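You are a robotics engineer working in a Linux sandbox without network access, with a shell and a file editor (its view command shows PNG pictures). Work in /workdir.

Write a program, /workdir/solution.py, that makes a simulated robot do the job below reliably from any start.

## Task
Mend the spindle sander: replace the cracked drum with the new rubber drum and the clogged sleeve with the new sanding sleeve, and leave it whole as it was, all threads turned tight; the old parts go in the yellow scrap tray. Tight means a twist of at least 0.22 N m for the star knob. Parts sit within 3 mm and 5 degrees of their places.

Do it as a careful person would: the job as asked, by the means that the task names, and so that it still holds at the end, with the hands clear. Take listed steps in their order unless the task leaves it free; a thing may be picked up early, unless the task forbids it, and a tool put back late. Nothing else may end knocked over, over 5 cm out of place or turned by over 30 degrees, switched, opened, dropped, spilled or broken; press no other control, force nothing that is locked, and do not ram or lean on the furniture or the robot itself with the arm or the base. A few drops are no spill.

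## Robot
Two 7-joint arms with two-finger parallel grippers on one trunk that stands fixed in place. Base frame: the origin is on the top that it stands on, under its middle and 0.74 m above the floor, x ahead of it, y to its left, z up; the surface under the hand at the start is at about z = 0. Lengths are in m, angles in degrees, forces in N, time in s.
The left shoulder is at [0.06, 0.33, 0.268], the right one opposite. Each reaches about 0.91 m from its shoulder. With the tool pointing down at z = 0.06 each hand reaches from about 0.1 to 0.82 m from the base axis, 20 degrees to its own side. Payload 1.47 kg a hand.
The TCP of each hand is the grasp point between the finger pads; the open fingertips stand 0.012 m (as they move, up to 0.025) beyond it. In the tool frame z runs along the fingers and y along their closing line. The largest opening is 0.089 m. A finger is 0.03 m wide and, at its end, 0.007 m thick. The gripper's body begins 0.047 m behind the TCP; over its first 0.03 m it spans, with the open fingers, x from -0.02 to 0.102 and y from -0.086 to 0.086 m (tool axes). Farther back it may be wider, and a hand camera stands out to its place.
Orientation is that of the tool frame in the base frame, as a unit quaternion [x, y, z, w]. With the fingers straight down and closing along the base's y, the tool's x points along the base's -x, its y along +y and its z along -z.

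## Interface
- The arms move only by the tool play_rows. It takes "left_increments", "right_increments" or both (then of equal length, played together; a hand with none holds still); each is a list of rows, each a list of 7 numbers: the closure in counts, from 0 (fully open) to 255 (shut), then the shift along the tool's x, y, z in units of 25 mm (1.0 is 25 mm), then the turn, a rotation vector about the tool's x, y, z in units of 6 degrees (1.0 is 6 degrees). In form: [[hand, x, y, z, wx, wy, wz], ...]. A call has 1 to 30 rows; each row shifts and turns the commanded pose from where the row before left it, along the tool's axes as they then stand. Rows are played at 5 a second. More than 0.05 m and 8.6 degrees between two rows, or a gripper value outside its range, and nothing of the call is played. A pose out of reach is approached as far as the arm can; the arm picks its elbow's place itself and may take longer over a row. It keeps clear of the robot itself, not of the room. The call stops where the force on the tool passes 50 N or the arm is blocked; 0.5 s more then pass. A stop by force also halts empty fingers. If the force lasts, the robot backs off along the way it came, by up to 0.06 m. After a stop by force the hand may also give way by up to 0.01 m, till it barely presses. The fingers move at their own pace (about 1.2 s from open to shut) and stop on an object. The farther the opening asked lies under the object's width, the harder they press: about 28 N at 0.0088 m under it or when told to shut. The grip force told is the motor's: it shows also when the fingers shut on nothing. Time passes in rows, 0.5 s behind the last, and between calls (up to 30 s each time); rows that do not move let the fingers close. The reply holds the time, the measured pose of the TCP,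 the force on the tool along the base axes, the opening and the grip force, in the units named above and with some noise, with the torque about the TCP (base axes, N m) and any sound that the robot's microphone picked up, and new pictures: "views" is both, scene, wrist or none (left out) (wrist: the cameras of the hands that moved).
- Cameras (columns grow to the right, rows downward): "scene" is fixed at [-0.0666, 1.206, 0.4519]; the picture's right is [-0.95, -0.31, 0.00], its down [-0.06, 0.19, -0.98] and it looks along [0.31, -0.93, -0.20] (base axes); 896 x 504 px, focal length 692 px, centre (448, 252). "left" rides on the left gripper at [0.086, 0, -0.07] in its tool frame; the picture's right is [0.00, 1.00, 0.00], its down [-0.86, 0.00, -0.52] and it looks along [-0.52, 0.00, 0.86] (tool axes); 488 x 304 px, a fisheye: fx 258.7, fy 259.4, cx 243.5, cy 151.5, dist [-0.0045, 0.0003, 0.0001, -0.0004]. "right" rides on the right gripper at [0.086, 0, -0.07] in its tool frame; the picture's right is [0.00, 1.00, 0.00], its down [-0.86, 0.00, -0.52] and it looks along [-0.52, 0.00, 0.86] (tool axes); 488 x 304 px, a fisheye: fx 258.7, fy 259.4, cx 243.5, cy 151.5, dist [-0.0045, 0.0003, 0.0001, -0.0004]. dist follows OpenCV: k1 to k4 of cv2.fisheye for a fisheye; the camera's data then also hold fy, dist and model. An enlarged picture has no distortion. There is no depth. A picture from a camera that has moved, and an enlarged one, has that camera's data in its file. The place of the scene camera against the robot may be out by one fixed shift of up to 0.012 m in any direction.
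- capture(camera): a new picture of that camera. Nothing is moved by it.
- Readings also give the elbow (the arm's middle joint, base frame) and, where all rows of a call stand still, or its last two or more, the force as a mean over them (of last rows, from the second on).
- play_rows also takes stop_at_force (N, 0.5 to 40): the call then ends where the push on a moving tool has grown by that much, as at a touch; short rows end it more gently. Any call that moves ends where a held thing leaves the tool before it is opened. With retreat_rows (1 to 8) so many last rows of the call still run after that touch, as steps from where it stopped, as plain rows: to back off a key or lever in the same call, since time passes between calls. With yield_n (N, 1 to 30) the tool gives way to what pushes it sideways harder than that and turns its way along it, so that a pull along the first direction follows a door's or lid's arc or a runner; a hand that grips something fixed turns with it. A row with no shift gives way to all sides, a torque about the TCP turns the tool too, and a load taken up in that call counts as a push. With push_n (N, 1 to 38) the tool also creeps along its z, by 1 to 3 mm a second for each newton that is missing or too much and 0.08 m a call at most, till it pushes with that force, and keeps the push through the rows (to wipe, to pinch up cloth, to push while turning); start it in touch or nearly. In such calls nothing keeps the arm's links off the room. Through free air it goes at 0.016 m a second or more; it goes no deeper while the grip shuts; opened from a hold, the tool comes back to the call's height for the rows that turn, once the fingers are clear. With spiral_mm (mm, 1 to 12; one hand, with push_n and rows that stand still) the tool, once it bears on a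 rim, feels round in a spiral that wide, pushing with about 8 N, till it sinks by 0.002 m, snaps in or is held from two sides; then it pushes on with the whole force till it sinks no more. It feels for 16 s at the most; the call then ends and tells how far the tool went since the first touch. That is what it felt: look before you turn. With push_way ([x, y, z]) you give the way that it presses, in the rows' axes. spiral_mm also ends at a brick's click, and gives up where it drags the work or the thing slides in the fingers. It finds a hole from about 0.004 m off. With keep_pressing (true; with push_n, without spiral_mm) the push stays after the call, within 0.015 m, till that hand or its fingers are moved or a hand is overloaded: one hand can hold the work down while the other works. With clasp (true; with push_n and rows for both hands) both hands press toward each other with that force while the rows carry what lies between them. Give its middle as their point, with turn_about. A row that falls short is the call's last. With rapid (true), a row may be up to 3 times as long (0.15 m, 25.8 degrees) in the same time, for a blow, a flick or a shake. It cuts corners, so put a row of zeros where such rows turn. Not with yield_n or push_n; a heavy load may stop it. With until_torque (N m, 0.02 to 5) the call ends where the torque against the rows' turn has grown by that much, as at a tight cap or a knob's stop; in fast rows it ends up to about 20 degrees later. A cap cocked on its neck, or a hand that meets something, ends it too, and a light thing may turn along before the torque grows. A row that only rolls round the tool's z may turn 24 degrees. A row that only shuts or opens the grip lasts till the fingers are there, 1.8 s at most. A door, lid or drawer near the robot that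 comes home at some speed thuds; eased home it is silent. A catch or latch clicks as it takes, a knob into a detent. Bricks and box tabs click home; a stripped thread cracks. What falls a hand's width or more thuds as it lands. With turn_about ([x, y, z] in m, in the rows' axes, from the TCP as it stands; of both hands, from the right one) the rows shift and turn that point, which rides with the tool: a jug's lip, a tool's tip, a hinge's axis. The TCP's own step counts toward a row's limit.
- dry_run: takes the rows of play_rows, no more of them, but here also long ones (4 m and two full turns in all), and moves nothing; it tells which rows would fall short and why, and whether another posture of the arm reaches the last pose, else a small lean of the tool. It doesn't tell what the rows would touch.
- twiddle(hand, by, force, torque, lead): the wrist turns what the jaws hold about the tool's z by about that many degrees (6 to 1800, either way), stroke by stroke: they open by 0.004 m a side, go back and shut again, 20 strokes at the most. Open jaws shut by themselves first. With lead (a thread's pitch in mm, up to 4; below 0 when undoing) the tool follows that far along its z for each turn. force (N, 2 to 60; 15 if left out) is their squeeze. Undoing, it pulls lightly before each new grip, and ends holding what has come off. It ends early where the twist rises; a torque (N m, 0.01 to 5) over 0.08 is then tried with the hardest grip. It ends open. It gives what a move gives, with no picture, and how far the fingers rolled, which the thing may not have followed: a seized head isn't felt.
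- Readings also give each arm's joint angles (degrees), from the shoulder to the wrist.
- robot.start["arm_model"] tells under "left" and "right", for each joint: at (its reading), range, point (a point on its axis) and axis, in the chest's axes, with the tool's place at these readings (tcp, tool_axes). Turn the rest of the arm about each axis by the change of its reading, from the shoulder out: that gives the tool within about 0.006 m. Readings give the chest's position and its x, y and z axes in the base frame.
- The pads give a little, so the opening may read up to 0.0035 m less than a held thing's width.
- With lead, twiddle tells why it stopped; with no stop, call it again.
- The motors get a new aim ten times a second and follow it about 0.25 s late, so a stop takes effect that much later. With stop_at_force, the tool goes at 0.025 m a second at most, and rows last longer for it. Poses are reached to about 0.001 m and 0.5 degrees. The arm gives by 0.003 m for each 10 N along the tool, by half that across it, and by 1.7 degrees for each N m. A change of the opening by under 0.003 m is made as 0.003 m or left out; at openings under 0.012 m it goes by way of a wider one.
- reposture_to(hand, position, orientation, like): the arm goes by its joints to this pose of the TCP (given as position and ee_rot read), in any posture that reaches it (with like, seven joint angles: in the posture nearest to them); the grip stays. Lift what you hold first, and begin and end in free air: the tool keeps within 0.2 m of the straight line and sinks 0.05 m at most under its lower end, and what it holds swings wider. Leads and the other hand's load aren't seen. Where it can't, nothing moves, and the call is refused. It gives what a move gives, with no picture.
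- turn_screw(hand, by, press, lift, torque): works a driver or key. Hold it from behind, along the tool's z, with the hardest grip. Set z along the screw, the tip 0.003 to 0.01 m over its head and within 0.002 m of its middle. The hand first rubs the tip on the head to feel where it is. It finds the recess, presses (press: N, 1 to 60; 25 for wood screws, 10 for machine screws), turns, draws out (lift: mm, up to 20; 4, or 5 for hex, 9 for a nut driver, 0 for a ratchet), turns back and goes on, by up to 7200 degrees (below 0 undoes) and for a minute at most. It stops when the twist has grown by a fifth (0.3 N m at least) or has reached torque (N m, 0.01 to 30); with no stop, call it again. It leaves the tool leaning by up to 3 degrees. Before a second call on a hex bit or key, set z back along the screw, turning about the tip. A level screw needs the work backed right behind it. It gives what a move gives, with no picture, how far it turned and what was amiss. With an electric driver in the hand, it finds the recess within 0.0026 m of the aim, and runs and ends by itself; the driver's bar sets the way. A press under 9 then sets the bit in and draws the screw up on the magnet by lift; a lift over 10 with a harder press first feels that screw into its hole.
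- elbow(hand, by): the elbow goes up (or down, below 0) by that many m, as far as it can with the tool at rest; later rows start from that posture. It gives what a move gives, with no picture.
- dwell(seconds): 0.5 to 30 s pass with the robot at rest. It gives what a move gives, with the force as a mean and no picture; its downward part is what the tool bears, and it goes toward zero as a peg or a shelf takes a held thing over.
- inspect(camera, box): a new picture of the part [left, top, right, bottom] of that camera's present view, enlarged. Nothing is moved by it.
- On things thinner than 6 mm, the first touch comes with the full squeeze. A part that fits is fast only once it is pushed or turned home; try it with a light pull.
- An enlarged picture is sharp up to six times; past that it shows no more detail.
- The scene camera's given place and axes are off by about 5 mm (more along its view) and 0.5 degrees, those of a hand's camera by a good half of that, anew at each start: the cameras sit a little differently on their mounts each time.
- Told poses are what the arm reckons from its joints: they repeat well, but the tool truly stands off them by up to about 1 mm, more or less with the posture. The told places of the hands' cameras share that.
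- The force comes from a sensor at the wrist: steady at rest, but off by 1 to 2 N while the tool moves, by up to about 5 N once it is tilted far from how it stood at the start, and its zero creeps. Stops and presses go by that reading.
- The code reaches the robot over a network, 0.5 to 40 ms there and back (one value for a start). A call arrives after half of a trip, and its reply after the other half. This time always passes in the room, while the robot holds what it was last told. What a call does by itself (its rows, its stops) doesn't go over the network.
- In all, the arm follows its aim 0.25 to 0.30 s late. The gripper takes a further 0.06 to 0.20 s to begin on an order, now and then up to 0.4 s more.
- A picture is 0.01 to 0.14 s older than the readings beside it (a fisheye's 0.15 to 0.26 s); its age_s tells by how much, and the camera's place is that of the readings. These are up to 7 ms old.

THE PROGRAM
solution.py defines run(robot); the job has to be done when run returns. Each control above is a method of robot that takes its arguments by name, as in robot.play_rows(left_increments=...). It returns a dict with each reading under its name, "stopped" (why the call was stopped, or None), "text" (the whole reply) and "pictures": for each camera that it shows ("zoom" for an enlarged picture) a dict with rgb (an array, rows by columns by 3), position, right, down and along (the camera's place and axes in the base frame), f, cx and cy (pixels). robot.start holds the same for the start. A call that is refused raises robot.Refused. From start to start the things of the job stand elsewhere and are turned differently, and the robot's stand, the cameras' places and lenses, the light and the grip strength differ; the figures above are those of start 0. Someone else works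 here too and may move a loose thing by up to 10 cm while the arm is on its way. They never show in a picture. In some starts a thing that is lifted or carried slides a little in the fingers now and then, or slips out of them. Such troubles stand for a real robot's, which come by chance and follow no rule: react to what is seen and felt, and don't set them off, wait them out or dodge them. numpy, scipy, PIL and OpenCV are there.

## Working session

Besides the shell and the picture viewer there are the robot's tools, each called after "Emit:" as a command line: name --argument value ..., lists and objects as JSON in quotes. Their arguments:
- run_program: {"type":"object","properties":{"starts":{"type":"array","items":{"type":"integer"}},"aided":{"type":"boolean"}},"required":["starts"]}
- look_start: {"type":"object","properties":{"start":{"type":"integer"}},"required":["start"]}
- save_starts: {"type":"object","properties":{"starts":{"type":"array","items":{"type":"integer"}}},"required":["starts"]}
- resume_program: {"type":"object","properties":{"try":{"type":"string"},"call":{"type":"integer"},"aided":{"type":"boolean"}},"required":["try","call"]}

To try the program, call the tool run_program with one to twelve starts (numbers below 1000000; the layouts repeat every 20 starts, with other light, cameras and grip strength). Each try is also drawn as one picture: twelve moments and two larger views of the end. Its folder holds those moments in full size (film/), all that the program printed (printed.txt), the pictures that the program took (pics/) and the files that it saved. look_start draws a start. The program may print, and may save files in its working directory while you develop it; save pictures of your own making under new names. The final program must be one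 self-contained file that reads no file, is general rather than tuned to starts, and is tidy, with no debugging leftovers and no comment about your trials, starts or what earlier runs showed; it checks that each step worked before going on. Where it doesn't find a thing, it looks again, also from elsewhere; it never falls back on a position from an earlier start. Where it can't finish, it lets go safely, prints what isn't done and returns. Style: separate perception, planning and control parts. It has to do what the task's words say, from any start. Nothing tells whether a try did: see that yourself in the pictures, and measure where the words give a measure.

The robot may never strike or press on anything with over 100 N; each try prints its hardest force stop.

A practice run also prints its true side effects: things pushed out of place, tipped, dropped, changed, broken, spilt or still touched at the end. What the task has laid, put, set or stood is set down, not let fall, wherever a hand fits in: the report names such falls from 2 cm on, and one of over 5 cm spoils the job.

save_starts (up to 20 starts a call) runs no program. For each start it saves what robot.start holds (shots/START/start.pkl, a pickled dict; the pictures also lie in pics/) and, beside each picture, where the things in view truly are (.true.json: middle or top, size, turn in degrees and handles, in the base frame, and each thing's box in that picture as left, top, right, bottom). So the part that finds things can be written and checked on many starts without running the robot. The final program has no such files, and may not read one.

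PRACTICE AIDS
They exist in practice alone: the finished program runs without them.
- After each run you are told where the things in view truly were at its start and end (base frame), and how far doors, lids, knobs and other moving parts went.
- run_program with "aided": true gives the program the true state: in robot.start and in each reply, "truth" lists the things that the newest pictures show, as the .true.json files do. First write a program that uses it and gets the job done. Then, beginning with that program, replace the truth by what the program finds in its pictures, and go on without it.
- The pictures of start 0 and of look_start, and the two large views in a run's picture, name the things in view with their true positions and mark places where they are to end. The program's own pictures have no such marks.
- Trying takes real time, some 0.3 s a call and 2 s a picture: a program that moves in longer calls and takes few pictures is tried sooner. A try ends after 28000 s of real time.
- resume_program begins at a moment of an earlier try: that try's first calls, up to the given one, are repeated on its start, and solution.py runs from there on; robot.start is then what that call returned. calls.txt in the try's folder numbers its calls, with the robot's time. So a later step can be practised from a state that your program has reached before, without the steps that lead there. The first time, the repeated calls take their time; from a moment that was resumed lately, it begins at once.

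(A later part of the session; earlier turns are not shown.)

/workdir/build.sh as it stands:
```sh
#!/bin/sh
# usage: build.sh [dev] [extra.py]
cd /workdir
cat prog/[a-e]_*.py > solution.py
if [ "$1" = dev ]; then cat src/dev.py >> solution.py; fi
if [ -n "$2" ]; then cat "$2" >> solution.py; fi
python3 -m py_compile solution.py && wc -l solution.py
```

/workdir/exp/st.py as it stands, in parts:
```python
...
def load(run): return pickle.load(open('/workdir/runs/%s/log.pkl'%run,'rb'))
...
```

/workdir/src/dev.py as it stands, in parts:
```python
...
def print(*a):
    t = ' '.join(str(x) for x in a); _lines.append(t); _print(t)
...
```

```bash
cd /workdir; sed -n 330,570p prog/e_job.py; cat src/dev.py; cat exp/st.py; cat exp/inject.py
```

```text
            raise Trouble("there is no spot for the %s" % held.part.name)
        spot = out_of_tool(held.pose, stance).centre
        self.travel(raised(stance, 0.06 if box is self.scene.tray else 0.025))
        self.look_at_load()
        if box is self.scene.tray:
            self.check_tray()
        lean += wrap(righting_lean(hand.held) - righting_lean(held), 180)
        stance = stance_over(hand.held, downward(yaw_of(stance.rot), lean), spot, floor_z)
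        hand.move(Stance(at(stance.tcp, hand.aim.tcp[2]), stance.rot))
        if hand.ease(raised(stance, 0.006), force=4, step=0.005):
            hand.ease(raised(stance, -0.012), force=3, step=0.002)
        self.check_hold()
        if hand.stance.tcp[2] > stance.tcp[2] + 0.012:
            raise Trouble("something is in the way under the %s" % held.part.name)
        self.let_go()

    def line_up(self, twist):
        """Hold the part upright just over the stud, by what the camera shows of both."""
        hand, scene = self.hand, self.scene
        part = hand.held.part
        way_down = STUD_TOP_Z + 0.01 - part.seat + part.half
        stance = self.first_in_reach(scene.fittings(hand.side, hand.held, twist), way_down)
        if stance is None:
            raise Trouble("the %s cannot be brought over the spindle" % part.name)
        self.travel(raised(stance, 0.012))
        for _ in range(4):
            view = self.look_at_load(at(scene.spindle, TABLE_Z))
            place = ring_middle(view, hand.spindle)
            rot = downward(yaw_of(stance.rot), righting_lean(hand.held))
            stance = stance_over(hand.held, rot, hand.spindle if place is None else place, STUD_TOP_Z + 0.008)
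            error = max(apart(stance.tcp, hand.aim.tcp) / 0.001, abs(lean_of(rot) - lean_of(hand.aim.rot)))
            hand.move(stance, step=0.01)
            if error < 1.5:
                break

    def lower_on(self, height, force):
        """Lower the held part along the spindle till it rests with its centre at a height."""
        hand = self.hand

        def left_to_go():
            return out_of_tool(hand.held.pose, hand.stance).centre[2] - height

        for attempt in range(3):
            if attempt:
                hand.feel_in(8)
                self.check_hold()
            if left_to_go() < 0.008 or hand.ease(raised(hand.aim, 0.006 - left_to_go()), force=force):
                hand.ease(raised(hand.aim, -0.004 - left_to_go()), force=4, step=0.002)
            self.check_hold()
            if left_to_go() > 0.002:
                self.look_at_load()
            if left_to_go() < 0.002:
                return
        raise Trouble("the %s does not go down the spindle" % hand.held.part.name)

    def slide_on(self):
        part = self.hand.held.part
        self.line_up(0.0)
        self.lower_on(part.seat, 8 if part.reversible else 4)
        self.let_go()

    # ---------------------------------------------------------------- the star knob

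    def regrip_knob(self, height, twist):
        """Open, wind the wrist to the start of a stroke and take the knob again."""
        hand = self.hand
        hand.grip(KNOB.width + 0.012)
        hand.roll(twist_of(hand.side, hand.aim) - twist)
        hand.move(twisted(hand.side, at(hand.spindle, height + KNOB.reach), twist))
        hand.grip(KNOB.width - KNOB.squeeze)
        if not hand.grips(KNOB.width):
            raise Trouble("the fingers found no knob to turn")

    def unscrew(self, pose):
        """Turn the knob off stroke by stroke; it ends free in the fingers."""
        hand, height = self.hand, pose.centre[2]
        self.tight = False
        for start, end in strokes(hand.side, hand.spindle, pose, 1):
            self.regrip_knob(height, start)
            if not hand.roll(start - end):
                raise Trouble("the star knob could not be turned (%s)" % hand.hitch)
            rise = THREAD_PITCH * (end - start) / 360
            hand.ease(raised(hand.aim, rise), force=15)
            height = min(height + rise, KNOB_LOOSE_Z)
            if not hand.holds_fast():
                pose = upright(hand.aim.tcp - KNOB.reach * UP, yaw_of(hand.aim.rot))
                hand.held = Held(KNOB, into_tool(pose, hand.aim))
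                return
        raise Trouble("the star knob does not come off")

    def start_thread(self):
        """Turn the held knob about the stud and make sure that the thread has caught it."""
        hand, start = self.hand, self.hand.aim
        pivot, turn = at(hand.spindle, 0.0), twist_range(hand.side, hand.spindle)[0] - twist_of(hand.side, start)
        hand.ease(*[Stance(pivot + spin(angle).apply(start.tcp - pivot) + (angle / 360 * THREAD_PITCH - 0.0003) * UP,
                           spin(angle) * start.rot) for angle in np.linspace(0, turn, 16)], force=15)
        self.check_hold()
        if not hand.holds_fast():
            raise Trouble("the star knob has not caught its thread")

    def run_down(self):
        """Screw the knob down from where it sits on the stud, and tighten it."""
        pose = self.reach_round(KNOB)
        hand, height = self.hand, pose.centre[2]
        for start, end in strokes(hand.side, hand.spindle, pose, -1):
            self.regrip_knob(height, start)
            height = max(height - THREAD_PITCH * (start - end) / 360, KNOB.seat)
            if not hand.roll(start - end, until_torque=0.1):
                self.tight = any(hand.tighten(TIGHT) for _ in range(4))
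                break
        hand.grip(KNOB.width + 0.022)
        hand.move(Stance(at(hand.spindle, hand.aim.tcp[2] + 0.05), hand.aim.rot), step=0.012)
        self.confirm(KNOB, upright(at(hand.spindle, KNOB.seat)))

    def screw_on(self):
        self.line_up(MAX_TWIST)
        self.lower_on(KNOB_LOOSE_Z, 4)
        self.start_thread()
        self.let_go()
        self.run_down()

    # ---------------------------------------------------------------- the whole

    def back_out(self):
        """Rise clear after a step that failed, and stand any held part on the sander's table."""
        hand = self.hand
        if not hand.held:
            hand.grip(max(hand.asked, hand.opening + 0.016))
            clear = raised(hand.aim, np.clip(0.4 - hand.aim.tcp[2], 0.001, 0.05))
            if not hand.ease(clear, force=15, step=0.005):
                eased = relaxed(hand.side, hand.aim)
                hand.ease(eased, Stance(at(eased.tcp, clear.tcp[2]), eased.rot), force=8)
            hand.unflip()
        elif self.lift():
            self.set_down(self.scene.table, TABLE_Z)
        else:
            self.let_go()

    def recover(self):
        """Get the hand empty and clear. As a last resort, its load is lowered where it is."""
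        for _ in range(3):
            try:
                return self.back_out()
            except self.setbacks as trouble:
                print("Backing out:", trouble)
                self.scene.variety += 1
        hand = self.hand
        if hand.held:
            hand.ease(Stance(at(hand.aim.tcp, 0.02), hand.aim.rot), force=4)
            self.last_seen[hand.held.part], hand.held = hand.stance.tcp, None
        self.back_out()

    def persist(self, attempt):
        """Repeat an attempt till it finds its work done."""
        self.scene.variety, self.ruled_out = 0, []
        for _ in range(ATTEMPTS):
            try:
                if attempt():
                    return
            except self.setbacks as trouble:
                print("Trying again:", trouble)
                self.scene.variety += 1
                self.recover()
        raise Trouble("%d attempts were not enough" % ATTEMPTS)

    def bring(self, part, is_there, put, sides=("left", "right")):
        """Take a part and put it, till it is seen to be there.

        A part that isn't held squarely, or that the wrong hand had to fetch, is first put on the table.
        After repeated setbacks, what is known of its pose is no longer trusted.
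        """
        def attempt():
            if part not in self.scene.poses or self.scene.variety > 1:
                self.scene.poses.pop(part, None)
                self.scene.poses[part] = self.search(part)
            if is_there(self.scene.poses[part]):
                return True
            if self.take(part) and self.hand.side in sides:
                put()
            else:
                self.set_down(self.scene.table, TABLE_Z)
            return False

        self.persist(attempt)

    def lay_aside(self, part):
        scene = self.scene
        self.bring(part, lambda pose: not scene.at_spindle(pose), lambda: self.set_down(scene.table, TABLE_Z))

    def scrap(self, part):
        scene = self.scene
        self.bring(part, scene.in_tray, lambda: self.set_down(scene.tray, TRAY_FLOOR_Z), ["right"])

    def mount(self, part):
        self.bring(part, lambda pose: self.scene.is_seated(part, pose), self.slide_on)

    def fasten(self):
        self.bring(KNOB, lambda pose: self.tight and self.scene.is_seated(KNOB, pose), self.screw_on)

    def review_scrap(self):
        """Look into the tray once more, and put back an old part that isn't there."""
        self.use("right")
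        self.find_tray_again()
        for part in OLD_PARTS:
            view, pose = self.examine(part, self.scene.poses[part], 0.003)
            if match_of(view, part, pose) < SURE:
                del self.scene.poses[part]
        for part in OLD_PARTS:
            self.scrap(part)

    def steps(self):
        return [("find the sander, the tray and the new parts", lambda: self.persist(self.survey)),
                ("take off the star knob", lambda: self.lay_aside(KNOB)),
                ("take off the clamp washer", lambda: self.lay_aside(WASHER)),
                ("put the clogged sleeve in the tray", lambda: self.scrap(OLD_SLEEVE)),
                ("put the cracked drum in the tray", lambda: self.scrap(OLD_DRUM)),
                ("fit the new rubber drum", lambda: self.mount(NEW_DRUM)),
                ("fit the new sanding sleeve", lambda: self.mount(NEW_SLEEVE)),
                ("refit the clamp washer", lambda: self.mount(WASHER)),
                ("screw the star knob on tight", self.fasten),
                ("see that both old parts are in the tray", self.review_scrap)]


def run(robot):
    job = Job(robot)
    steps = job.steps()
    try:
        while steps:
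            steps[0][1]()
            print("Done:", steps.pop(0)[0])
    except job.setbacks as trouble:
        print("Giving up:", trouble)
        print("Not done:", "; ".join(name for name, _ in steps))


# ---------------------------------------------------------------- development wrapper
import pickle as _pk
class _Spy:
    def __init__(s, robot):
        s._r = robot; s.start = robot.start; s.Refused = robot.Refused; s.n = 0; s.log = []; s.truth = {}; s.tag = ''
        s._shown = {}
        s._keep('start', {}, robot.start)
    def _keep(s, name, kw, rep):
        for t in rep.get('truth', []):
            if 'centre' in t: s.truth[t['name']] = t
        d = {k: v for k, v in rep.items() if k not in ('pictures', 'text')}
        if rep.get('pictures'):
            d['pictures'] = {c: {**{k: v for k, v in p.items() if k != 'rgb'}, 'png': cv2.imencode('.png', p['rgb'])[1]} for c, p in rep['pictures'].items()}
            job = _JOBS[-1] if _JOBS else None
            if job and hasattr(job, 'hand'):
                h, sc = job.hand, job.scene
                d['state'] = dict(side=h.side, mount=h.mount.copy(), tcp=h.stance.tcp.copy(), quat=h.stance.rot.as_quat(), opening=h.opening,
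                                  spindle=sc.spindle, table=sc.table and tuple(sc.table), tray=sc.tray and tuple(sc.tray),
                                  poses={p.name: tuple(v) for p, v in sc.poses.items()}, held=h.held and (h.held.part.name, tuple(h.held.pose)),
                                  relief=sc.relief.heights.astype(np.float16))
        s.log.append((s.n, name, kw, s.tag, d, {k: dict(v) for k, v in s.truth.items()}))
    def __getattr__(s, name):
        f = getattr(s._r, name)
        def call(**kw):
            rep = f(**kw); s.n += 1; s._keep(name, kw, rep)
            side = kw.get('hand') or ('left' if 'left_increments' in kw else 'right' if 'right_increments' in kw else None)
            ex = {k: v for k, v in rep.items() if not k.startswith(('left_', 'right_', 'chest', 'text', 'pictures', 'time_s', 'stopped', 'truth', 'every row')) and 'joints allow' not in k}
            opt = {k: v for k, v in kw.items() if not k.endswith('increments') and k not in ('hand', 'position', 'orientation', 'like')}
            if name == 'dry_run':
                if ex: _log('  #%d dry %s' % (s.n, str(ex)[:150]))
            elif side:
                R = Rotation.from_quat(rep[side + '_ee_rot']).as_matrix()
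                _log('  #%d %s %s %s t%.0f p%s yaw%.0f F%s M%s o%.4f g%.0f J%s %s %s' % (s.n, side[0], name[:7], opt or '', rep['time_s'], rep[side + '_position'], np.degrees(np.arctan2(-R[0, 1], R[1, 1])), rep[side + '_contact_force'], rep[side + '_moment'], rep[side + '_opening'], rep[side + '_grasp_force'], [int(j) for j in rep[side + '_joint angles']], (rep['stopped'] or '')[:110], ex or ''))
                for t in rep.get('truth', []):
                    if 'centre' not in t or 'board' in t['name']: continue
                    key = (tuple(t['centre']), t['tilt'])
                    if t['name'] in s._shown and s._shown[t['name']] != key:
                        _log('        T %s %s yaw %s tilt %s  in tool %s' % (t['name'], t['centre'], t['yaw'], t['tilt'], np.round(1000 * R.T @ (np.array(t['centre']) - rep[side + '_position']), 1)))
                    s._shown[t['name']] = key
            else:
                _log('  #%d %s %s %s' % (s.n, name, s.tag, opt))
            return rep
        return call
_lines = []
_JOBS = []
_job_init = Job.__init__
def _init(self, robot):
    _JOBS.append(self); _job_init(self, robot)
Job.__init__ = _init
def _log(t): _lines.append(t)
_print = print
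def print(*a):
    t = ' '.join(str(x) for x in a); _lines.append(t); _print(t)
_run = run
def run(robot):
    spy = _Spy(robot)
    try: _run(spy)
    finally:
        open('log.txt', 'w').write('\n'.join(_lines) + '\n')
        _pk.dump(spy.log, open('log.pkl', 'wb'))
"""helpers to rebuild scene and views from the logged state"""
import sys; sys.path.insert(0,'/workdir')
import pickle, cv2, numpy as np
from scipy.spatial.transform import Rotation
def prog():
    import glob
    G={'__name__':'sol'}; exec(compile(''.join(open(f).read() for f in sorted(glob.glob('/workdir/prog/[a-e]_*.py'))),'sol','exec'),G)
    G['PARTS']={p.name:p for p in G.values() if isinstance(p,G['Part'])}
    return G
def load(run): return pickle.load(open('/workdir/runs/%s/log.pkl'%run,'rb'))
def scene(G,s):
    sc=G['Scene'](); sc.spindle=s['spindle']; sc.table=s['table'] and G['Box'](*s['table']); sc.tray=s['tray'] and G['Box'](*s['tray'])
    sc.poses={G['PARTS'][k]:G['Pose'](*v) for k,v in s['poses'].items()}; sc.relief.heights=s['relief'].astype(np.float32); return sc
def view(G,d):
    s=d['state']; p=next(iter(d['pictures'].values())); pic={**{k:v for k,v in p.items() if k!='png'},'rgb':cv2.imdecode(p['png'],1)}
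    return G['View'](pic,s['tcp'],Rotation.from_quat(s['quat']),s['opening'],s['mount'])

# ---- fault injection (development only)
import zlib as _z, os as _os
_PLAN = __PLAN__
def _run(robot):
    seed = _z.crc32(np.ascontiguousarray(robot.start['pictures']['scene']['rgb']).tobytes())
    rng = np.random.default_rng(seed)
    carries = [(KNOB, 0), (WASHER, 0), (OLD_SLEEVE, 0), (OLD_DRUM, 0), (NEW_DRUM, 0), (NEW_SLEEVE, 0), (WASHER, 1), (KNOB, 1)]
    picks = rng.choice(_PLAN['carries'], _PLAN['count'], replace=False)
    todo = {carries[i]: list(rng.uniform(*_PLAN.get('frac', (0.1, 0.9)), _PLAN.get('times', 1))) for i in picks}
    print('INJECT', [(p.name, k, np.round(f, 2).tolist()) for (p, k), f in todo.items()])
    plain = Job.travel
    def travel(self, goal):
        hand = self.hand
        if hand.held:
            key = (hand.held.part, int(NEW_SLEEVE in self.scene.poses and self.scene.on_spindle(self.scene.poses[NEW_SLEEVE]) and hand.held.part in (KNOB, WASHER)))
            if todo.get(key) and tilt_of(hand.held.part, out_of_tool(hand.held.pose, hand.stance)) < 25:
                frac = todo[key].pop()
                if _PLAN.get('zone'):
                    sc = self.scene
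                    for _ in range(300):
                        spot = sc.table.centre + rng.uniform(-1, 1, 2) * (TABLE_HALF + 0.06)
                        if within(sc.table, spot, 0.024) or within(sc.tray, spot, 0.02) or any(apart(spot, p.centre) < 0.05 for p in sc.poses.values()): continue
                        st = stance_over(hand.held, downward(easy_yaw(hand.side, spot) + rng.uniform(-100, 100), lean_of(hand.aim.rot) + rng.uniform(-1, 1) * _PLAN['zone']), spot, 0.11)
                        if sc.ranked(hand.side, [(st, 0.06, 0)]) and self.first_in_reach([st]): break
                    plain(self, st)
                    asked = hand.asked; hand.grip(hand.opening + 0.012); hand.grip(asked)
                    raise Trouble('INJECTED drop of %s' % key[0].name)
                hand.aim = hand.stance
                rows = hand._rows(self.route(goal), 0.03, 8)
                k = int(np.clip(frac * len(rows), 1, min(len(rows) - 1, 26)))
                asked = hand.asked; hand.asked = hand.opening + 0.012
                opened = hand._row()[0]
                rows = rows[:k] + [[opened] + r[1:] for r in rows[k:k + 3]]
                hand._play(rows)
                hand.aim = hand.stance
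                hand.grip(asked)
                raise Trouble('INJECTED drop of %s' % key[0].name)
        return plain(self, goal)
    Job.travel = travel
    plain_search = Job.search
    def search(self, part):
        pose = plain_search(self, part); t = robot.truth.get(part.name)
        print('   FOUND #%d' % robot.n, part.name, pose.centre.round(3), 'tilt %.0f' % tilt_of(part, pose), 'true', t and (t['centre'], t['tilt']))
        return pose
    Job.search = search
    job = Job(robot)
    steps = job.steps()
    try:
        while steps:
            steps[0][1]()
            print("Done:", steps.pop(0)[0])
    except job.setbacks as trouble:
        print("Giving up:", trouble)
        print("Not done:", "; ".join(name for name, _ in steps))
```

```bash
cd /workdir; cp -r prog prog_v4; ./build.sh dev
```

```text
1836 solution.py
```

Emit:
run_program --starts '[100,101,102,103,104,105,106,107,108,109]' --aided true

```text
start 100: the program ran to its end; ended at 576 s after 364 calls; force stops 0; side effects: none; picture: runs/026_start100/film.png
truly, at the start (base frame, m): new rubber drum middle [0.224, 0.23, 0.03], turned -46.0 degrees; new sanding sleeve middle [0.341, 0.321, 0.03], turned -59.0 degrees; clamp washer middle [0.265, 0.03, 0.17], turned -90.0 degrees; star knob middle [0.265, 0.03, 0.189], turned -90.0 degrees; clogged sleeve middle [0.265, 0.03, 0.134], turned -90.0 degrees; yellow scrap tray top [0.27, -0.225, 0.004], turned -90.0 degrees; spindle sander middle [0.27, 0.03, 0.093], turned -90.0 degrees
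truly, at the end (base frame, m): new rubber drum middle [0.265, 0.03, 0.134], turned -102.0 degrees; new sanding sleeve middle [0.265, 0.03, 0.134], turned -109.0 degrees; clamp washer middle [0.265, 0.03, 0.17], turned -84.0 degrees; star knob middle [0.265, 0.03, 0.189], turned 105.0 degrees; cracked drum middle [0.283, -0.271, 0.034], turned -135.0 degrees; clogged sleeve middle [0.292, -0.191, 0.034], turned -125.0 degrees; yellow scrap tray top [0.27, -0.225, 0.004], turned -90.0 degrees; yellow scrap tray middle [0.27, -0.225, 0.018], turned -90.0 degrees; leaflet middle [0.53, -0.147, 0.133], turned -103.0 degrees; spindle sander middle [0.27, 0.03, 0.093], turned -90.0 degrees
Done: find the sander, the tray and the new parts
Done: take off the star knob
Done: take off the clamp washer
Done: put the clogged sleeve in the tray
Done: put the cracked drum in the tray
Done: fit the new rubber drum
Done: fit the new sanding sleeve
Done: refit the clamp washer
Done: screw the star knob on tight
Done: see that both old parts are in the tray

start 101: the program ran to its end; ended at 609 s after 387 calls; force stops 0; side effects: none; picture: runs/026_start101/film.png
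truly, at the start (base frame, m): new rubber drum middle [0.197, 0.162, 0.03], turned 147.0 degrees; new sanding sleeve middle [0.341, 0.257, 0.03], turned -122.0 degrees; clamp washer middle [0.265, -0.07, 0.17], turned -90.0 degrees; star knob middle [0.265, -0.07, 0.189], turned -90.0 degrees; clogged sleeve middle [0.265, -0.07, 0.134], turned -90.0 degrees; yellow scrap tray top [0.27, -0.325, 0.004], turned -90.0 degrees; spindle sander middle [0.27, -0.07, 0.093], turned -90.0 degrees; leaflet middle [0.596, -0.217, 0.133], turned -91.0 degrees
truly, at the end (base frame, m): new rubber drum middle [0.264, -0.07, 0.134], turned 120.0 degrees; new sanding sleeve middle [0.264, -0.07, 0.134], turned -169.0 degrees; clamp washer middle [0.265, -0.07, 0.17], turned -91.0 degrees; star knob middle [0.265, -0.07, 0.189], turned 92.0 degrees; cracked drum middle [0.302, -0.374, 0.034], turned -152.0 degrees; clogged sleeve middle [0.3, -0.293, 0.034], turned -133.0 degrees; yellow scrap tray top [0.27, -0.325, 0.004], turned -90.0 degrees; yellow scrap tray middle [0.27, -0.325, 0.018], turned -90.0 degrees; spindle sander middle [0.27, -0.07, 0.093], turned -90.0 degrees; leaflet middle [0.596, -0.217, 0.133], turned -91.0 degrees
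Done: find the sander, the tray and the new parts
Done: take off the star knob
Done: take off the clamp washer
Done: put the clogged sleeve in the tray
Done: put the cracked drum in the tray
Done: fit the new rubber drum
Done: fit the new sanding sleeve
Done: refit the clamp washer
Done: screw the star knob on tight
Done: see that both old parts are in the tray

start 102: the program ran to its end; ended at 615 s after 394 calls; force stops 0; side effects: none; picture: runs/026_start102/film.png
truly, at the start (base frame, m): new rubber drum middle [0.42, 0.014, 0.03], turned 163.0 degrees; new sanding sleeve middle [0.184, 0.211, 0.03], turned -57.0 degrees; clamp washer middle [0.265, -0.07, 0.17], turned -90.0 degrees; star knob middle [0.265, -0.07, 0.189], turned -90.0 degrees; clogged sleeve middle [0.265, -0.07, 0.134], turned -90.0 degrees; yellow scrap tray top [0.27, -0.325, 0.004], turned -90.0 degrees; leaflet middle [0.53, -0.366, 0.133], turned -88.0 degrees; yellow scrap tray middle [0.27, -0.325, 0.018], turned -90.0 degrees; spindle sander middle [0.27, -0.07, 0.093], turned -90.0 degrees
truly, at the end (base frame, m): new sanding sleeve middle [0.265, -0.07, 0.134], turned -94.0 degrees; clamp washer middle [0.265, -0.07, 0.17], turned -92.0 degrees; star knob middle [0.265, -0.07, 0.189], turned 98.0 degrees; cracked drum middle [0.31, -0.374, 0.034], turned -152.0 degrees; clogged sleeve middle [0.297, -0.293, 0.034], turned -133.0 degrees; yellow scrap tray top [0.27, -0.325, 0.004], turned -90.0 degrees; yellow scrap tray middle [0.27, -0.325, 0.018], turned -90.0 degrees; leaflet middle [0.53, -0.366, 0.133], turned -88.0 degrees; spindle sander middle [0.27, -0.07, 0.093], turned -90.0 degrees
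Done: find the sander, the tray and the new parts
Done: take off the star knob
Done: take off the clamp washer
Done: put the clogged sleeve in the tray
Done: put the cracked drum in the tray
Done: fit the new rubber drum
Trying again: the new sanding sleeve is not where it was expected
Done: fit the new sanding sleeve
Done: refit the clamp washer
Done: screw the star knob on tight
Done: see that both old parts are in the tray

start 103: the program ran to its end; ended at 610 s after 379 calls; force stops 0; side effects: none; picture: runs/026_start103/film.png
truly, at the start (base frame, m): new rubber drum middle [0.374, 0.276, 0.03], turned 75.0 degrees; new sanding sleeve middle [0.191, 0.287, 0.03], turned -52.0 degrees; clamp washer middle [0.215, 0.08, 0.17], turned -90.0 degrees; star knob middle [0.215, 0.08, 0.189], turned -90.0 degrees; clogged sleeve middle [0.215, 0.08, 0.134], turned -90.0 degrees; yellow scrap tray top [0.22, -0.175, 0.004], turned -90.0 degrees; leaflet middle [0.461, -0.233, 0.133], turned -99.0 degrees; spindle sander middle [0.22, 0.08, 0.093], turned -90.0 degrees
truly, at the end (base frame, m): new rubber drum middle [0.215, 0.081, 0.134], turned 25.0 degrees; new sanding sleeve middle [0.215, 0.08, 0.134], turned -103.0 degrees; clamp washer middle [0.215, 0.081, 0.17], turned -90.0 degrees; star knob middle [0.215, 0.08, 0.189], turned 112.0 degrees; cracked drum middle [0.187, -0.126, 0.034], turned -131.0 degrees; clogged sleeve middle [0.253, -0.143, 0.034], turned -115.0 degrees; yellow scrap tray top [0.22, -0.175, 0.004], turned -90.0 degrees; yellow scrap tray middle [0.22, -0.175, 0.018], turned -90.0 degrees; leaflet middle [0.461, -0.233, 0.133], turned -99.0 degrees; spindle sander middle [0.22, 0.08, 0.093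], turned -90.0 degrees
Done: find the sander, the tray and the new parts
Done: take off the star knob
Done: take off the clamp washer
Done: put the clogged sleeve in the tray
Done: put the cracked drum in the tray
Done: fit the new rubber drum
Done: fit the new sanding sleeve
Done: refit the clamp washer
Done: screw the star knob on tight
Done: see that both old parts are in the tray

start 104: the program ran to its end; ended at 587 s after 361 calls; force stops 0; side effects: none; picture: runs/026_start104/film.png
truly, at the start (base frame, m): new rubber drum middle [0.447, 0.276, 0.03], turned 65.0 degrees; new sanding sleeve middle [0.32, 0.392, 0.03], turned 124.0 degrees; clamp washer middle [0.265, 0.13, 0.17], turned -90.0 degrees; star knob middle [0.265, 0.13, 0.189], turned -90.0 degrees; clogged sleeve middle [0.265, 0.13, 0.134], turned -90.0 degrees; yellow scrap tray top [0.27, -0.125, 0.004], turned -90.0 degrees; spindle sander middle [0.27, 0.13, 0.093], turned -90.0 degrees
truly, at the end (base frame, m): new rubber drum middle [0.265, 0.13, 0.134], turned 30.0 degrees; new sanding sleeve middle [0.266, 0.13, 0.134], turned 64.0 degrees; clamp washer middle [0.265, 0.13, 0.17], turned -90.0 degrees; star knob middle [0.265, 0.13, 0.189], turned 107.0 degrees; cracked drum middle [0.237, -0.11, 0.034], turned -105.0 degrees; clogged sleeve middle [0.292, -0.157, 0.034], turned -120.0 degrees; yellow scrap tray top [0.27, -0.125, 0.004], turned -90.0 degrees; yellow scrap tray middle [0.27, -0.125, 0.018], turned -90.0 degrees; spindle sander middle [0.27, 0.13, 0.093], turned -90.0 degrees; leaflet middle [0.604, -0.041, 0.133], turned -92.0 degrees
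Done: find the sander, the tray and the new parts
Done: take off the star knob
Done: take off the clamp washer
Done: put the clogged sleeve in the tray
Done: put the cracked drum in the tray
Done: fit the new rubber drum
Done: fit the new sanding sleeve
Done: refit the clamp washer
Done: screw the star knob on tight
Done: see that both old parts are in the tray

start 105: the program ran to its end; ended at 626 s after 384 calls; force stops 0; side effects: none; picture: runs/026_start105/film.png
truly, at the start (base frame, m): new rubber drum middle [0.292, 0.209, 0.03], turned -128.0 degrees; new sanding sleeve middle [0.182, 0.276, 0.03], turned 88.0 degrees; clamp washer middle [0.265, 0.03, 0.17], turned -90.0 degrees; star knob middle [0.265, 0.03, 0.189], turned -90.0 degrees; clogged sleeve middle [0.265, 0.03, 0.134], turned -90.0 degrees; yellow scrap tray top [0.27, -0.225, 0.004], turned -90.0 degrees; leaflet middle [0.545, -0.123, 0.133], turned -101.0 degrees; spindle sander middle [0.27, 0.03, 0.093], turned -90.0 degrees
truly, at the end (base frame, m): new rubber drum middle [0.265, 0.03, 0.134], turned 121.0 degrees; new sanding sleeve middle [0.264, 0.03, 0.134], turned 19.0 degrees; clamp washer middle [0.265, 0.03, 0.17], turned -84.0 degrees; star knob middle [0.265, 0.03, 0.189], turned 108.0 degrees; cracked drum middle [0.249, -0.191, 0.034], turned -114.0 degrees; clogged sleeve middle [0.293, -0.254, 0.034], turned -133.0 degrees; yellow scrap tray top [0.27, -0.225, 0.004], turned -90.0 degrees; yellow scrap tray middle [0.27, -0.225, 0.018], turned -90.0 degrees; spindle sander middle [0.27, 0.03, 0.093], turned -90.0 degrees; leaflet middle [0.545, -0.123, 0.133], turned -101.0 degrees
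Done: find the sander, the tray and the new parts
Done: take off the star knob
Done: take off the clamp washer
Done: put the clogged sleeve in the tray
Done: put the cracked drum in the tray
Done: fit the new rubber drum
Done: fit the new sanding sleeve
Done: refit the clamp washer
Done: screw the star knob on tight
Done: see that both old parts are in the tray

start 106: the program ran to its end; ended at 644 s after 420 calls; force stops 0; side effects: none; picture: runs/026_start106/film.png
truly, at the start (base frame, m): new rubber drum middle [0.159, 0.204, 0.03], turned -138.0 degrees; new sanding sleeve middle [0.257, 0.128, 0.03], turned 165.0 degrees; clamp washer middle [0.265, -0.07, 0.17], turned -90.0 degrees; star knob middle [0.265, -0.07, 0.189], turned -90.0 degrees; clogged sleeve middle [0.265, -0.07, 0.134], turned -90.0 degrees; yellow scrap tray top [0.27, -0.325, 0.004], turned -90.0 degrees; spindle sander middle [0.27, -0.07, 0.093], turned -90.0 degrees; leaflet middle [0.575, -0.244, 0.133], turned -85.0 degrees; yellow scrap tray middle [0.27, -0.325, 0.018], turned -90.0 degrees
truly, at the end (base frame, m): new rubber drum middle [0.265, -0.07, 0.134], turned -136.0 degrees; new sanding sleeve middle [0.265, -0.07, 0.134], turned 58.0 degrees; clamp washer middle [0.265, -0.07, 0.17], turned -92.0 degrees; star knob middle [0.265, -0.07, 0.189], turned 98.0 degrees; cracked drum middle [0.305, -0.367, 0.034], turned -151.0 degrees; clogged sleeve middle [0.293, -0.288, 0.034], turned -126.0 degrees; yellow scrap tray top [0.27, -0.325, 0.004], turned -90.0 degrees; yellow scrap tray middle [0.27, -0.325, 0.018], turned -90.0 degrees; spindle sander middle [0.27, -0.07, 0.093], turned -90.0 degrees; leaflet middle [0.575, -0.244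, 0.133], turned -85.0 degrees
Done: find the sander, the tray and the new parts
Done: take off the star knob
Done: take off the clamp washer
Done: put the clogged sleeve in the tray
Done: put the cracked drum in the tray
Done: fit the new rubber drum
Done: fit the new sanding sleeve
Trying again: the right hand was stopped on its way (stopped in row 5 (right hand): the held thing left the tool; the commanded pose is now the measured one)
Backing out: the clamp washer has left the fingers
Done: refit the clamp washer
Done: screw the star knob on tight
Done: see that both old parts are in the tray

start 107: the program ran to its end; ended at 587 s after 363 calls; force stops 0; side effects: none; picture: runs/026_start107/film.png
truly, at the start (base frame, m): new rubber drum middle [0.257, 0.127, 0.03], turned -147.0 degrees; new sanding sleeve middle [0.328, 0.238, 0.03], turned -1.0 degrees; clamp washer middle [0.265, -0.07, 0.17], turned -90.0 degrees; star knob middle [0.265, -0.07, 0.189], turned -90.0 degrees; clogged sleeve middle [0.265, -0.07, 0.134], turned -90.0 degrees; yellow scrap tray top [0.27, -0.325, 0.004], turned -90.0 degrees; spindle sander middle [0.27, -0.07, 0.093], turned -90.0 degrees; leaflet middle [0.531, -0.176, 0.133], turned -98.0 degrees
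truly, at the end (base frame, m): new rubber drum middle [0.265, -0.07, 0.134], turned 102.0 degrees; new sanding sleeve middle [0.266, -0.07, 0.134], turned -45.0 degrees; clamp washer middle [0.265, -0.07, 0.17], turned -92.0 degrees; star knob middle [0.265, -0.07, 0.189], turned 98.0 degrees; cracked drum middle [0.308, -0.371, 0.034], turned -145.0 degrees; clogged sleeve middle [0.293, -0.292, 0.034], turned -132.0 degrees; yellow scrap tray top [0.27, -0.325, 0.004], turned -90.0 degrees; yellow scrap tray middle [0.27, -0.325, 0.018], turned -90.0 degrees; spindle sander middle [0.27, -0.07, 0.093], turned -90.0 degrees; leaflet middle [0.531, -0.176, 0.133], turned -98.0 degrees
Done: find the sander, the tray and the new parts
Done: take off the star knob
Done: take off the clamp washer
Done: put the clogged sleeve in the tray
Done: put the cracked drum in the tray
Done: fit the new rubber drum
Done: fit the new sanding sleeve
Done: refit the clamp washer
Done: screw the star knob on tight
Done: see that both old parts are in the tray

start 108: the program ran to its end; ended at 575 s after 361 calls; force stops 0; side effects: none; picture: runs/026_start108/film.png
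truly, at the start (base frame, m): new rubber drum middle [0.236, 0.158, 0.03], turned -131.0 degrees; new sanding sleeve middle [0.21, 0.236, 0.03], turned -150.0 degrees; clamp washer middle [0.265, -0.07, 0.17], turned -90.0 degrees; star knob middle [0.265, -0.07, 0.189], turned -90.0 degrees; clogged sleeve middle [0.265, -0.07, 0.134], turned -90.0 degrees; yellow scrap tray top [0.27, -0.325, 0.004], turned -90.0 degrees; leaflet middle [0.504, -0.242, 0.133], turned -85.0 degrees; spindle sander middle [0.27, -0.07, 0.093], turned -90.0 degrees; yellow scrap tray middle [0.27, -0.325, 0.018], turned -90.0 degrees
truly, at the end (base frame, m): new rubber drum middle [0.266, -0.07, 0.134], turned -150.0 degrees; new sanding sleeve middle [0.266, -0.071, 0.134], turned 180.0 degrees; clamp washer middle [0.265, -0.071, 0.17], turned -91.0 degrees; star knob middle [0.265, -0.07, 0.189], turned 98.0 degrees; cracked drum middle [0.306, -0.371, 0.034], turned -151.0 degrees; clogged sleeve middle [0.295, -0.291, 0.034], turned -131.0 degrees; yellow scrap tray top [0.27, -0.325, 0.004], turned -90.0 degrees; yellow scrap tray middle [0.27, -0.325, 0.018], turned -90.0 degrees; leaflet middle [0.504, -0.242, 0.133], turned -85.0 degrees; spindle sander middle [0.27, -0.07, 0.093], turned -90.0 degrees
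Done: find the sander, the tray and the new parts
Done: take off the star knob
Done: take off the clamp washer
Done: put the clogged sleeve in the tray
Done: put the cracked drum in the tray
Done: fit the new rubber drum
Done: fit the new sanding sleeve
Done: refit the clamp washer
Done: screw the star knob on tight
Done: see that both old parts are in the tray

start 109: the program ran to its end; ended at 608 s after 386 calls; force stops 0; side effects: none; picture: runs/026_start109/film.png
truly, at the start (base frame, m): new rubber drum middle [0.082, 0.139, 0.03], turned 166.0 degrees; new sanding sleeve middle [0.262, 0.288, 0.03], turned 128.0 degrees; clamp washer middle [0.265, 0.08, 0.17], turned -90.0 degrees; star knob middle [0.265, 0.08, 0.189], turned -90.0 degrees; clogged sleeve middle [0.265, 0.08, 0.134], turned -90.0 degrees; yellow scrap tray top [0.27, -0.175, 0.004], turned -90.0 degrees; leaflet middle [0.522, -0.082, 0.133], turned -99.0 degrees; spindle sander middle [0.27, 0.08, 0.093], turned -90.0 degrees; yellow scrap tray middle [0.27, -0.175, 0.018], turned -90.0 degrees
truly, at the end (base frame, m): new rubber drum middle [0.265, 0.08, 0.134], turned -155.0 degrees; new sanding sleeve middle [0.265, 0.08, 0.134], turned 85.0 degrees; clamp washer middle [0.265, 0.08, 0.17], turned -90.0 degrees; star knob middle [0.265, 0.08, 0.189], turned 110.0 degrees; cracked drum middle [0.236, -0.156, 0.034], turned -109.0 degrees; clogged sleeve middle [0.292, -0.203, 0.034], turned -125.0 degrees; yellow scrap tray top [0.27, -0.175, 0.004], turned -90.0 degrees; yellow scrap tray middle [0.27, -0.175, 0.018], turned -90.0 degrees; leaflet middle [0.522, -0.082, 0.133], turned -99.0 degrees; spindle sander middle [0.27, 0.08, 0.093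], turned -90.0 degrees
Done: find the sander, the tray and the new parts
Done: take off the star knob
Done: take off the clamp washer
Done: put the clogged sleeve in the tray
Done: put the cracked drum in the tray
Done: fit the new rubber drum
Done: fit the new sanding sleeve
Done: refit the clamp washer
Done: screw the star knob on tight
Done: see that both old parts are in the tray
```

```bash
cd /workdir; ls runs | tail -22; grep -n "Trying\|Backing\|INJECT\|FOUND\|Done\|Giving" runs/025_start89/log.txt | cut -c1-200 | head -50; grep -l "repostu" runs/02[1-6]*/log.txt | wc -l
```

```text
024_start80
024_start81
024_start82
024_start83
024_start84
024_start85
025_start85
025_start86
025_start87
025_start88
025_start89
025_start90
026_start100
026_start101
026_start102
026_start103
026_start104
026_start105
026_start106
026_start107
026_start108
026_start109
1:INJECT [('new rubber drum', 0, [0.48]), ('clogged sleeve', 0, [0.5])]
44:   FOUND #50 new sanding sleeve [0.259 0.286 0.03 ] tilt 0 true ([0.262, 0.288, 0.03], 0)
69:   FOUND #76 new rubber drum [0.079 0.142 0.03 ] tilt 0 true ([0.082, 0.139, 0.03], 0)
70:Done: find the sander, the tray and the new parts
188:Done: take off the star knob
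212:Done: take off the clamp washer
229:Trying again: INJECTED drop of clogged sleeve
231:Backing out: the clogged sleeve has left the fingers
259:   FOUND #247 clogged sleeve [0.381 0.137 0.022] tilt 90 true ([0.384, 0.138, 0.021], 90)
325:   FOUND #308 clogged sleeve [0.209 0.027 0.122] tilt 90 true ([0.208, 0.027, 0.121], 90)
374:   FOUND #351 clogged sleeve [0.33  0.052 0.13 ] tilt 0 true ([0.329, 0.053, 0.13], 180)
409:   FOUND #384 clogged sleeve [ 0.303 -0.206  0.034] tilt 0 true ([0.302, -0.206, 0.034], 180)
410:Done: put the clogged sleeve in the tray
434:Done: put the cracked drum in the tray
446:Trying again: the new rubber drum is not where it was expected
469:   FOUND #439 new rubber drum [0.118 0.227 0.03 ] tilt 0 true ([0.117, 0.227, 0.03], 0)
471:Trying again: it found no way there; nothing moved
489:   FOUND #458 new rubber drum [0.117 0.227 0.03 ] tilt 0 true ([0.117, 0.227, 0.03], 0)
491:Trying again: it found no way there; nothing moved
509:   FOUND #477 new rubber drum [0.117 0.227 0.03 ] tilt 0 true ([0.117, 0.227, 0.03], 0)
551:Trying again: INJECTED drop of new rubber drum
553:Backing out: the new rubber drum has left the fingers
571:   FOUND #537 new rubber drum [0.206 0.242 0.03 ] tilt 0 true ([0.205, 0.243, 0.03], 0)
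573:Trying again: it found no way there; nothing moved
591:   FOUND #557 new rubber drum [0.206 0.242 0.03 ] tilt 0 true ([0.205, 0.243, 0.03], 0)
593:Trying again: it found no way there; nothing moved
613:   FOUND #579 new rubber drum [0.206 0.242 0.03 ] tilt 0 true ([0.205, 0.243, 0.03], 0)
615:Trying again: it found no way there; nothing moved
635:   FOUND #601 new rubber drum [0.206 0.242 0.03 ] tilt 0 true ([0.205, 0.243, 0.03], 0)
651:Trying again: it found no way there; nothing moved
688:   FOUND #648 new rubber drum [0.23  0.141 0.13 ] tilt 0 true ([0.229, 0.142, 0.13], 0)
701:Trying again: it found no way there; nothing moved
733:   FOUND #687 new rubber drum [0.231 0.141 0.13 ] tilt 0 true ([0.231, 0.142, 0.13], 0)
747:Trying again: it found no way there; nothing moved
781:   FOUND #728 new rubber drum [0.207 0.113 0.13 ] tilt 0 true ([0.206, 0.114, 0.13], 0)
794:Trying again: the left hand was stopped on its way (left hand out of reach, approached as far as the arm can)
800:Backing out: the left hand was stopped on its way (left hand out of reach, approached as far as the arm can)
859:   FOUND #807 new rubber drum [0.233 0.101 0.126] tilt 89 true ([0.23, 0.099, 0.132], 52)
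863:Trying again: the new rubber drum is not where it was expected
922:   FOUND #876 new rubber drum [0.233 0.096 0.137] tilt 76 true ([0.23, 0.099, 0.132], 52)
926:Trying again: the new rubber drum is not where it was expected
968:   FOUND #926 new rubber drum [0.234 0.101 0.119] tilt 90 true ([0.23, 0.099, 0.132], 52)
972:Trying again: the new rubber drum is not where it was expected
975:Giving up: 14 attempts were not enough
54
```

```bash
cd /workdir; cat lj.sh lg.sh; python3 - <<'P'
from exp.st import *
import glob
for r in sorted(glob.glob('runs/02[1-6]*/log.pkl')):
    L=pickle.load(open(r,'rb'))
    for n,name,kw,tag,d,t in L:
        if name=='reposture_to' and abs(kw['like'][4])>100:
            s=kw['hand']; print(r[5:18],n,s,np.round(kw['position'],3),np.round(kw['like']).tolist(),'->',d[s+'_joint angles'],d['stopped'])
P
```

```text
#!/bin/sh
# lj.sh RUN FROMCALL TOCALL : compact log with joints
awk -v a=$2 -v b=$3 '{ if (match($0,/^  #[0-9]+/)) n=substr($0,4,RLENGTH-3)+0; if (n>=a && n<=b) print }' /workdir/runs/$1/log.txt | grep -v "inspect" | sed -e 's/play_ro//; s/ F\[[^]]*\] M\[[^]]*\]//; s/, /,/g; s/  */ /g; s/{.stop_at_force.: \([0-9]*\)}/f\1/; s/hand would fall short.: //; s/in tool.*//' | cut -c1-${4:-170}
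#!/bin/sh
# compact log: lg.sh run [from to]
sed -n "${2:-1},${3:-100000}p" /workdir/runs/$1/log.txt | sed -e 's/play_ro//; s/stopped in row/STOP/; s/(\(left\|right\) hand): the force on the tool changed.*//; s/{.stop_at_force.: \([0-9]*\)}/f\1/; s/J\[[^]]*\]//; s/, /,/g; s/  */ /g' | cut -c1-200
022_start69/l 1141 left [-0.049  0.071  0.38 ] [113.0, -15.0, 0.0, 110.0, 160.0, -85.0, -135.0] -> [131.4, -41.0, 13.5, 136.9, 142.7, -57.2, -110.7] None
025_start89/l 479 left [0.117 0.227 0.38 ] [61.0, -15.0, 0.0, 110.0, 160.0, -85.0, -160.0] -> [93.4, -41.3, -11.5, 126.0, 172.3, -94.7, -156.9] None
025_start89/l 603 left [0.206 0.242 0.38 ] [31.0, -15.0, 0.0, 110.0, 160.0, -85.0, -55.0] -> [68.9, -37.0, -23.6, 120.3, 174.3, -88.7, -57.3] None
```

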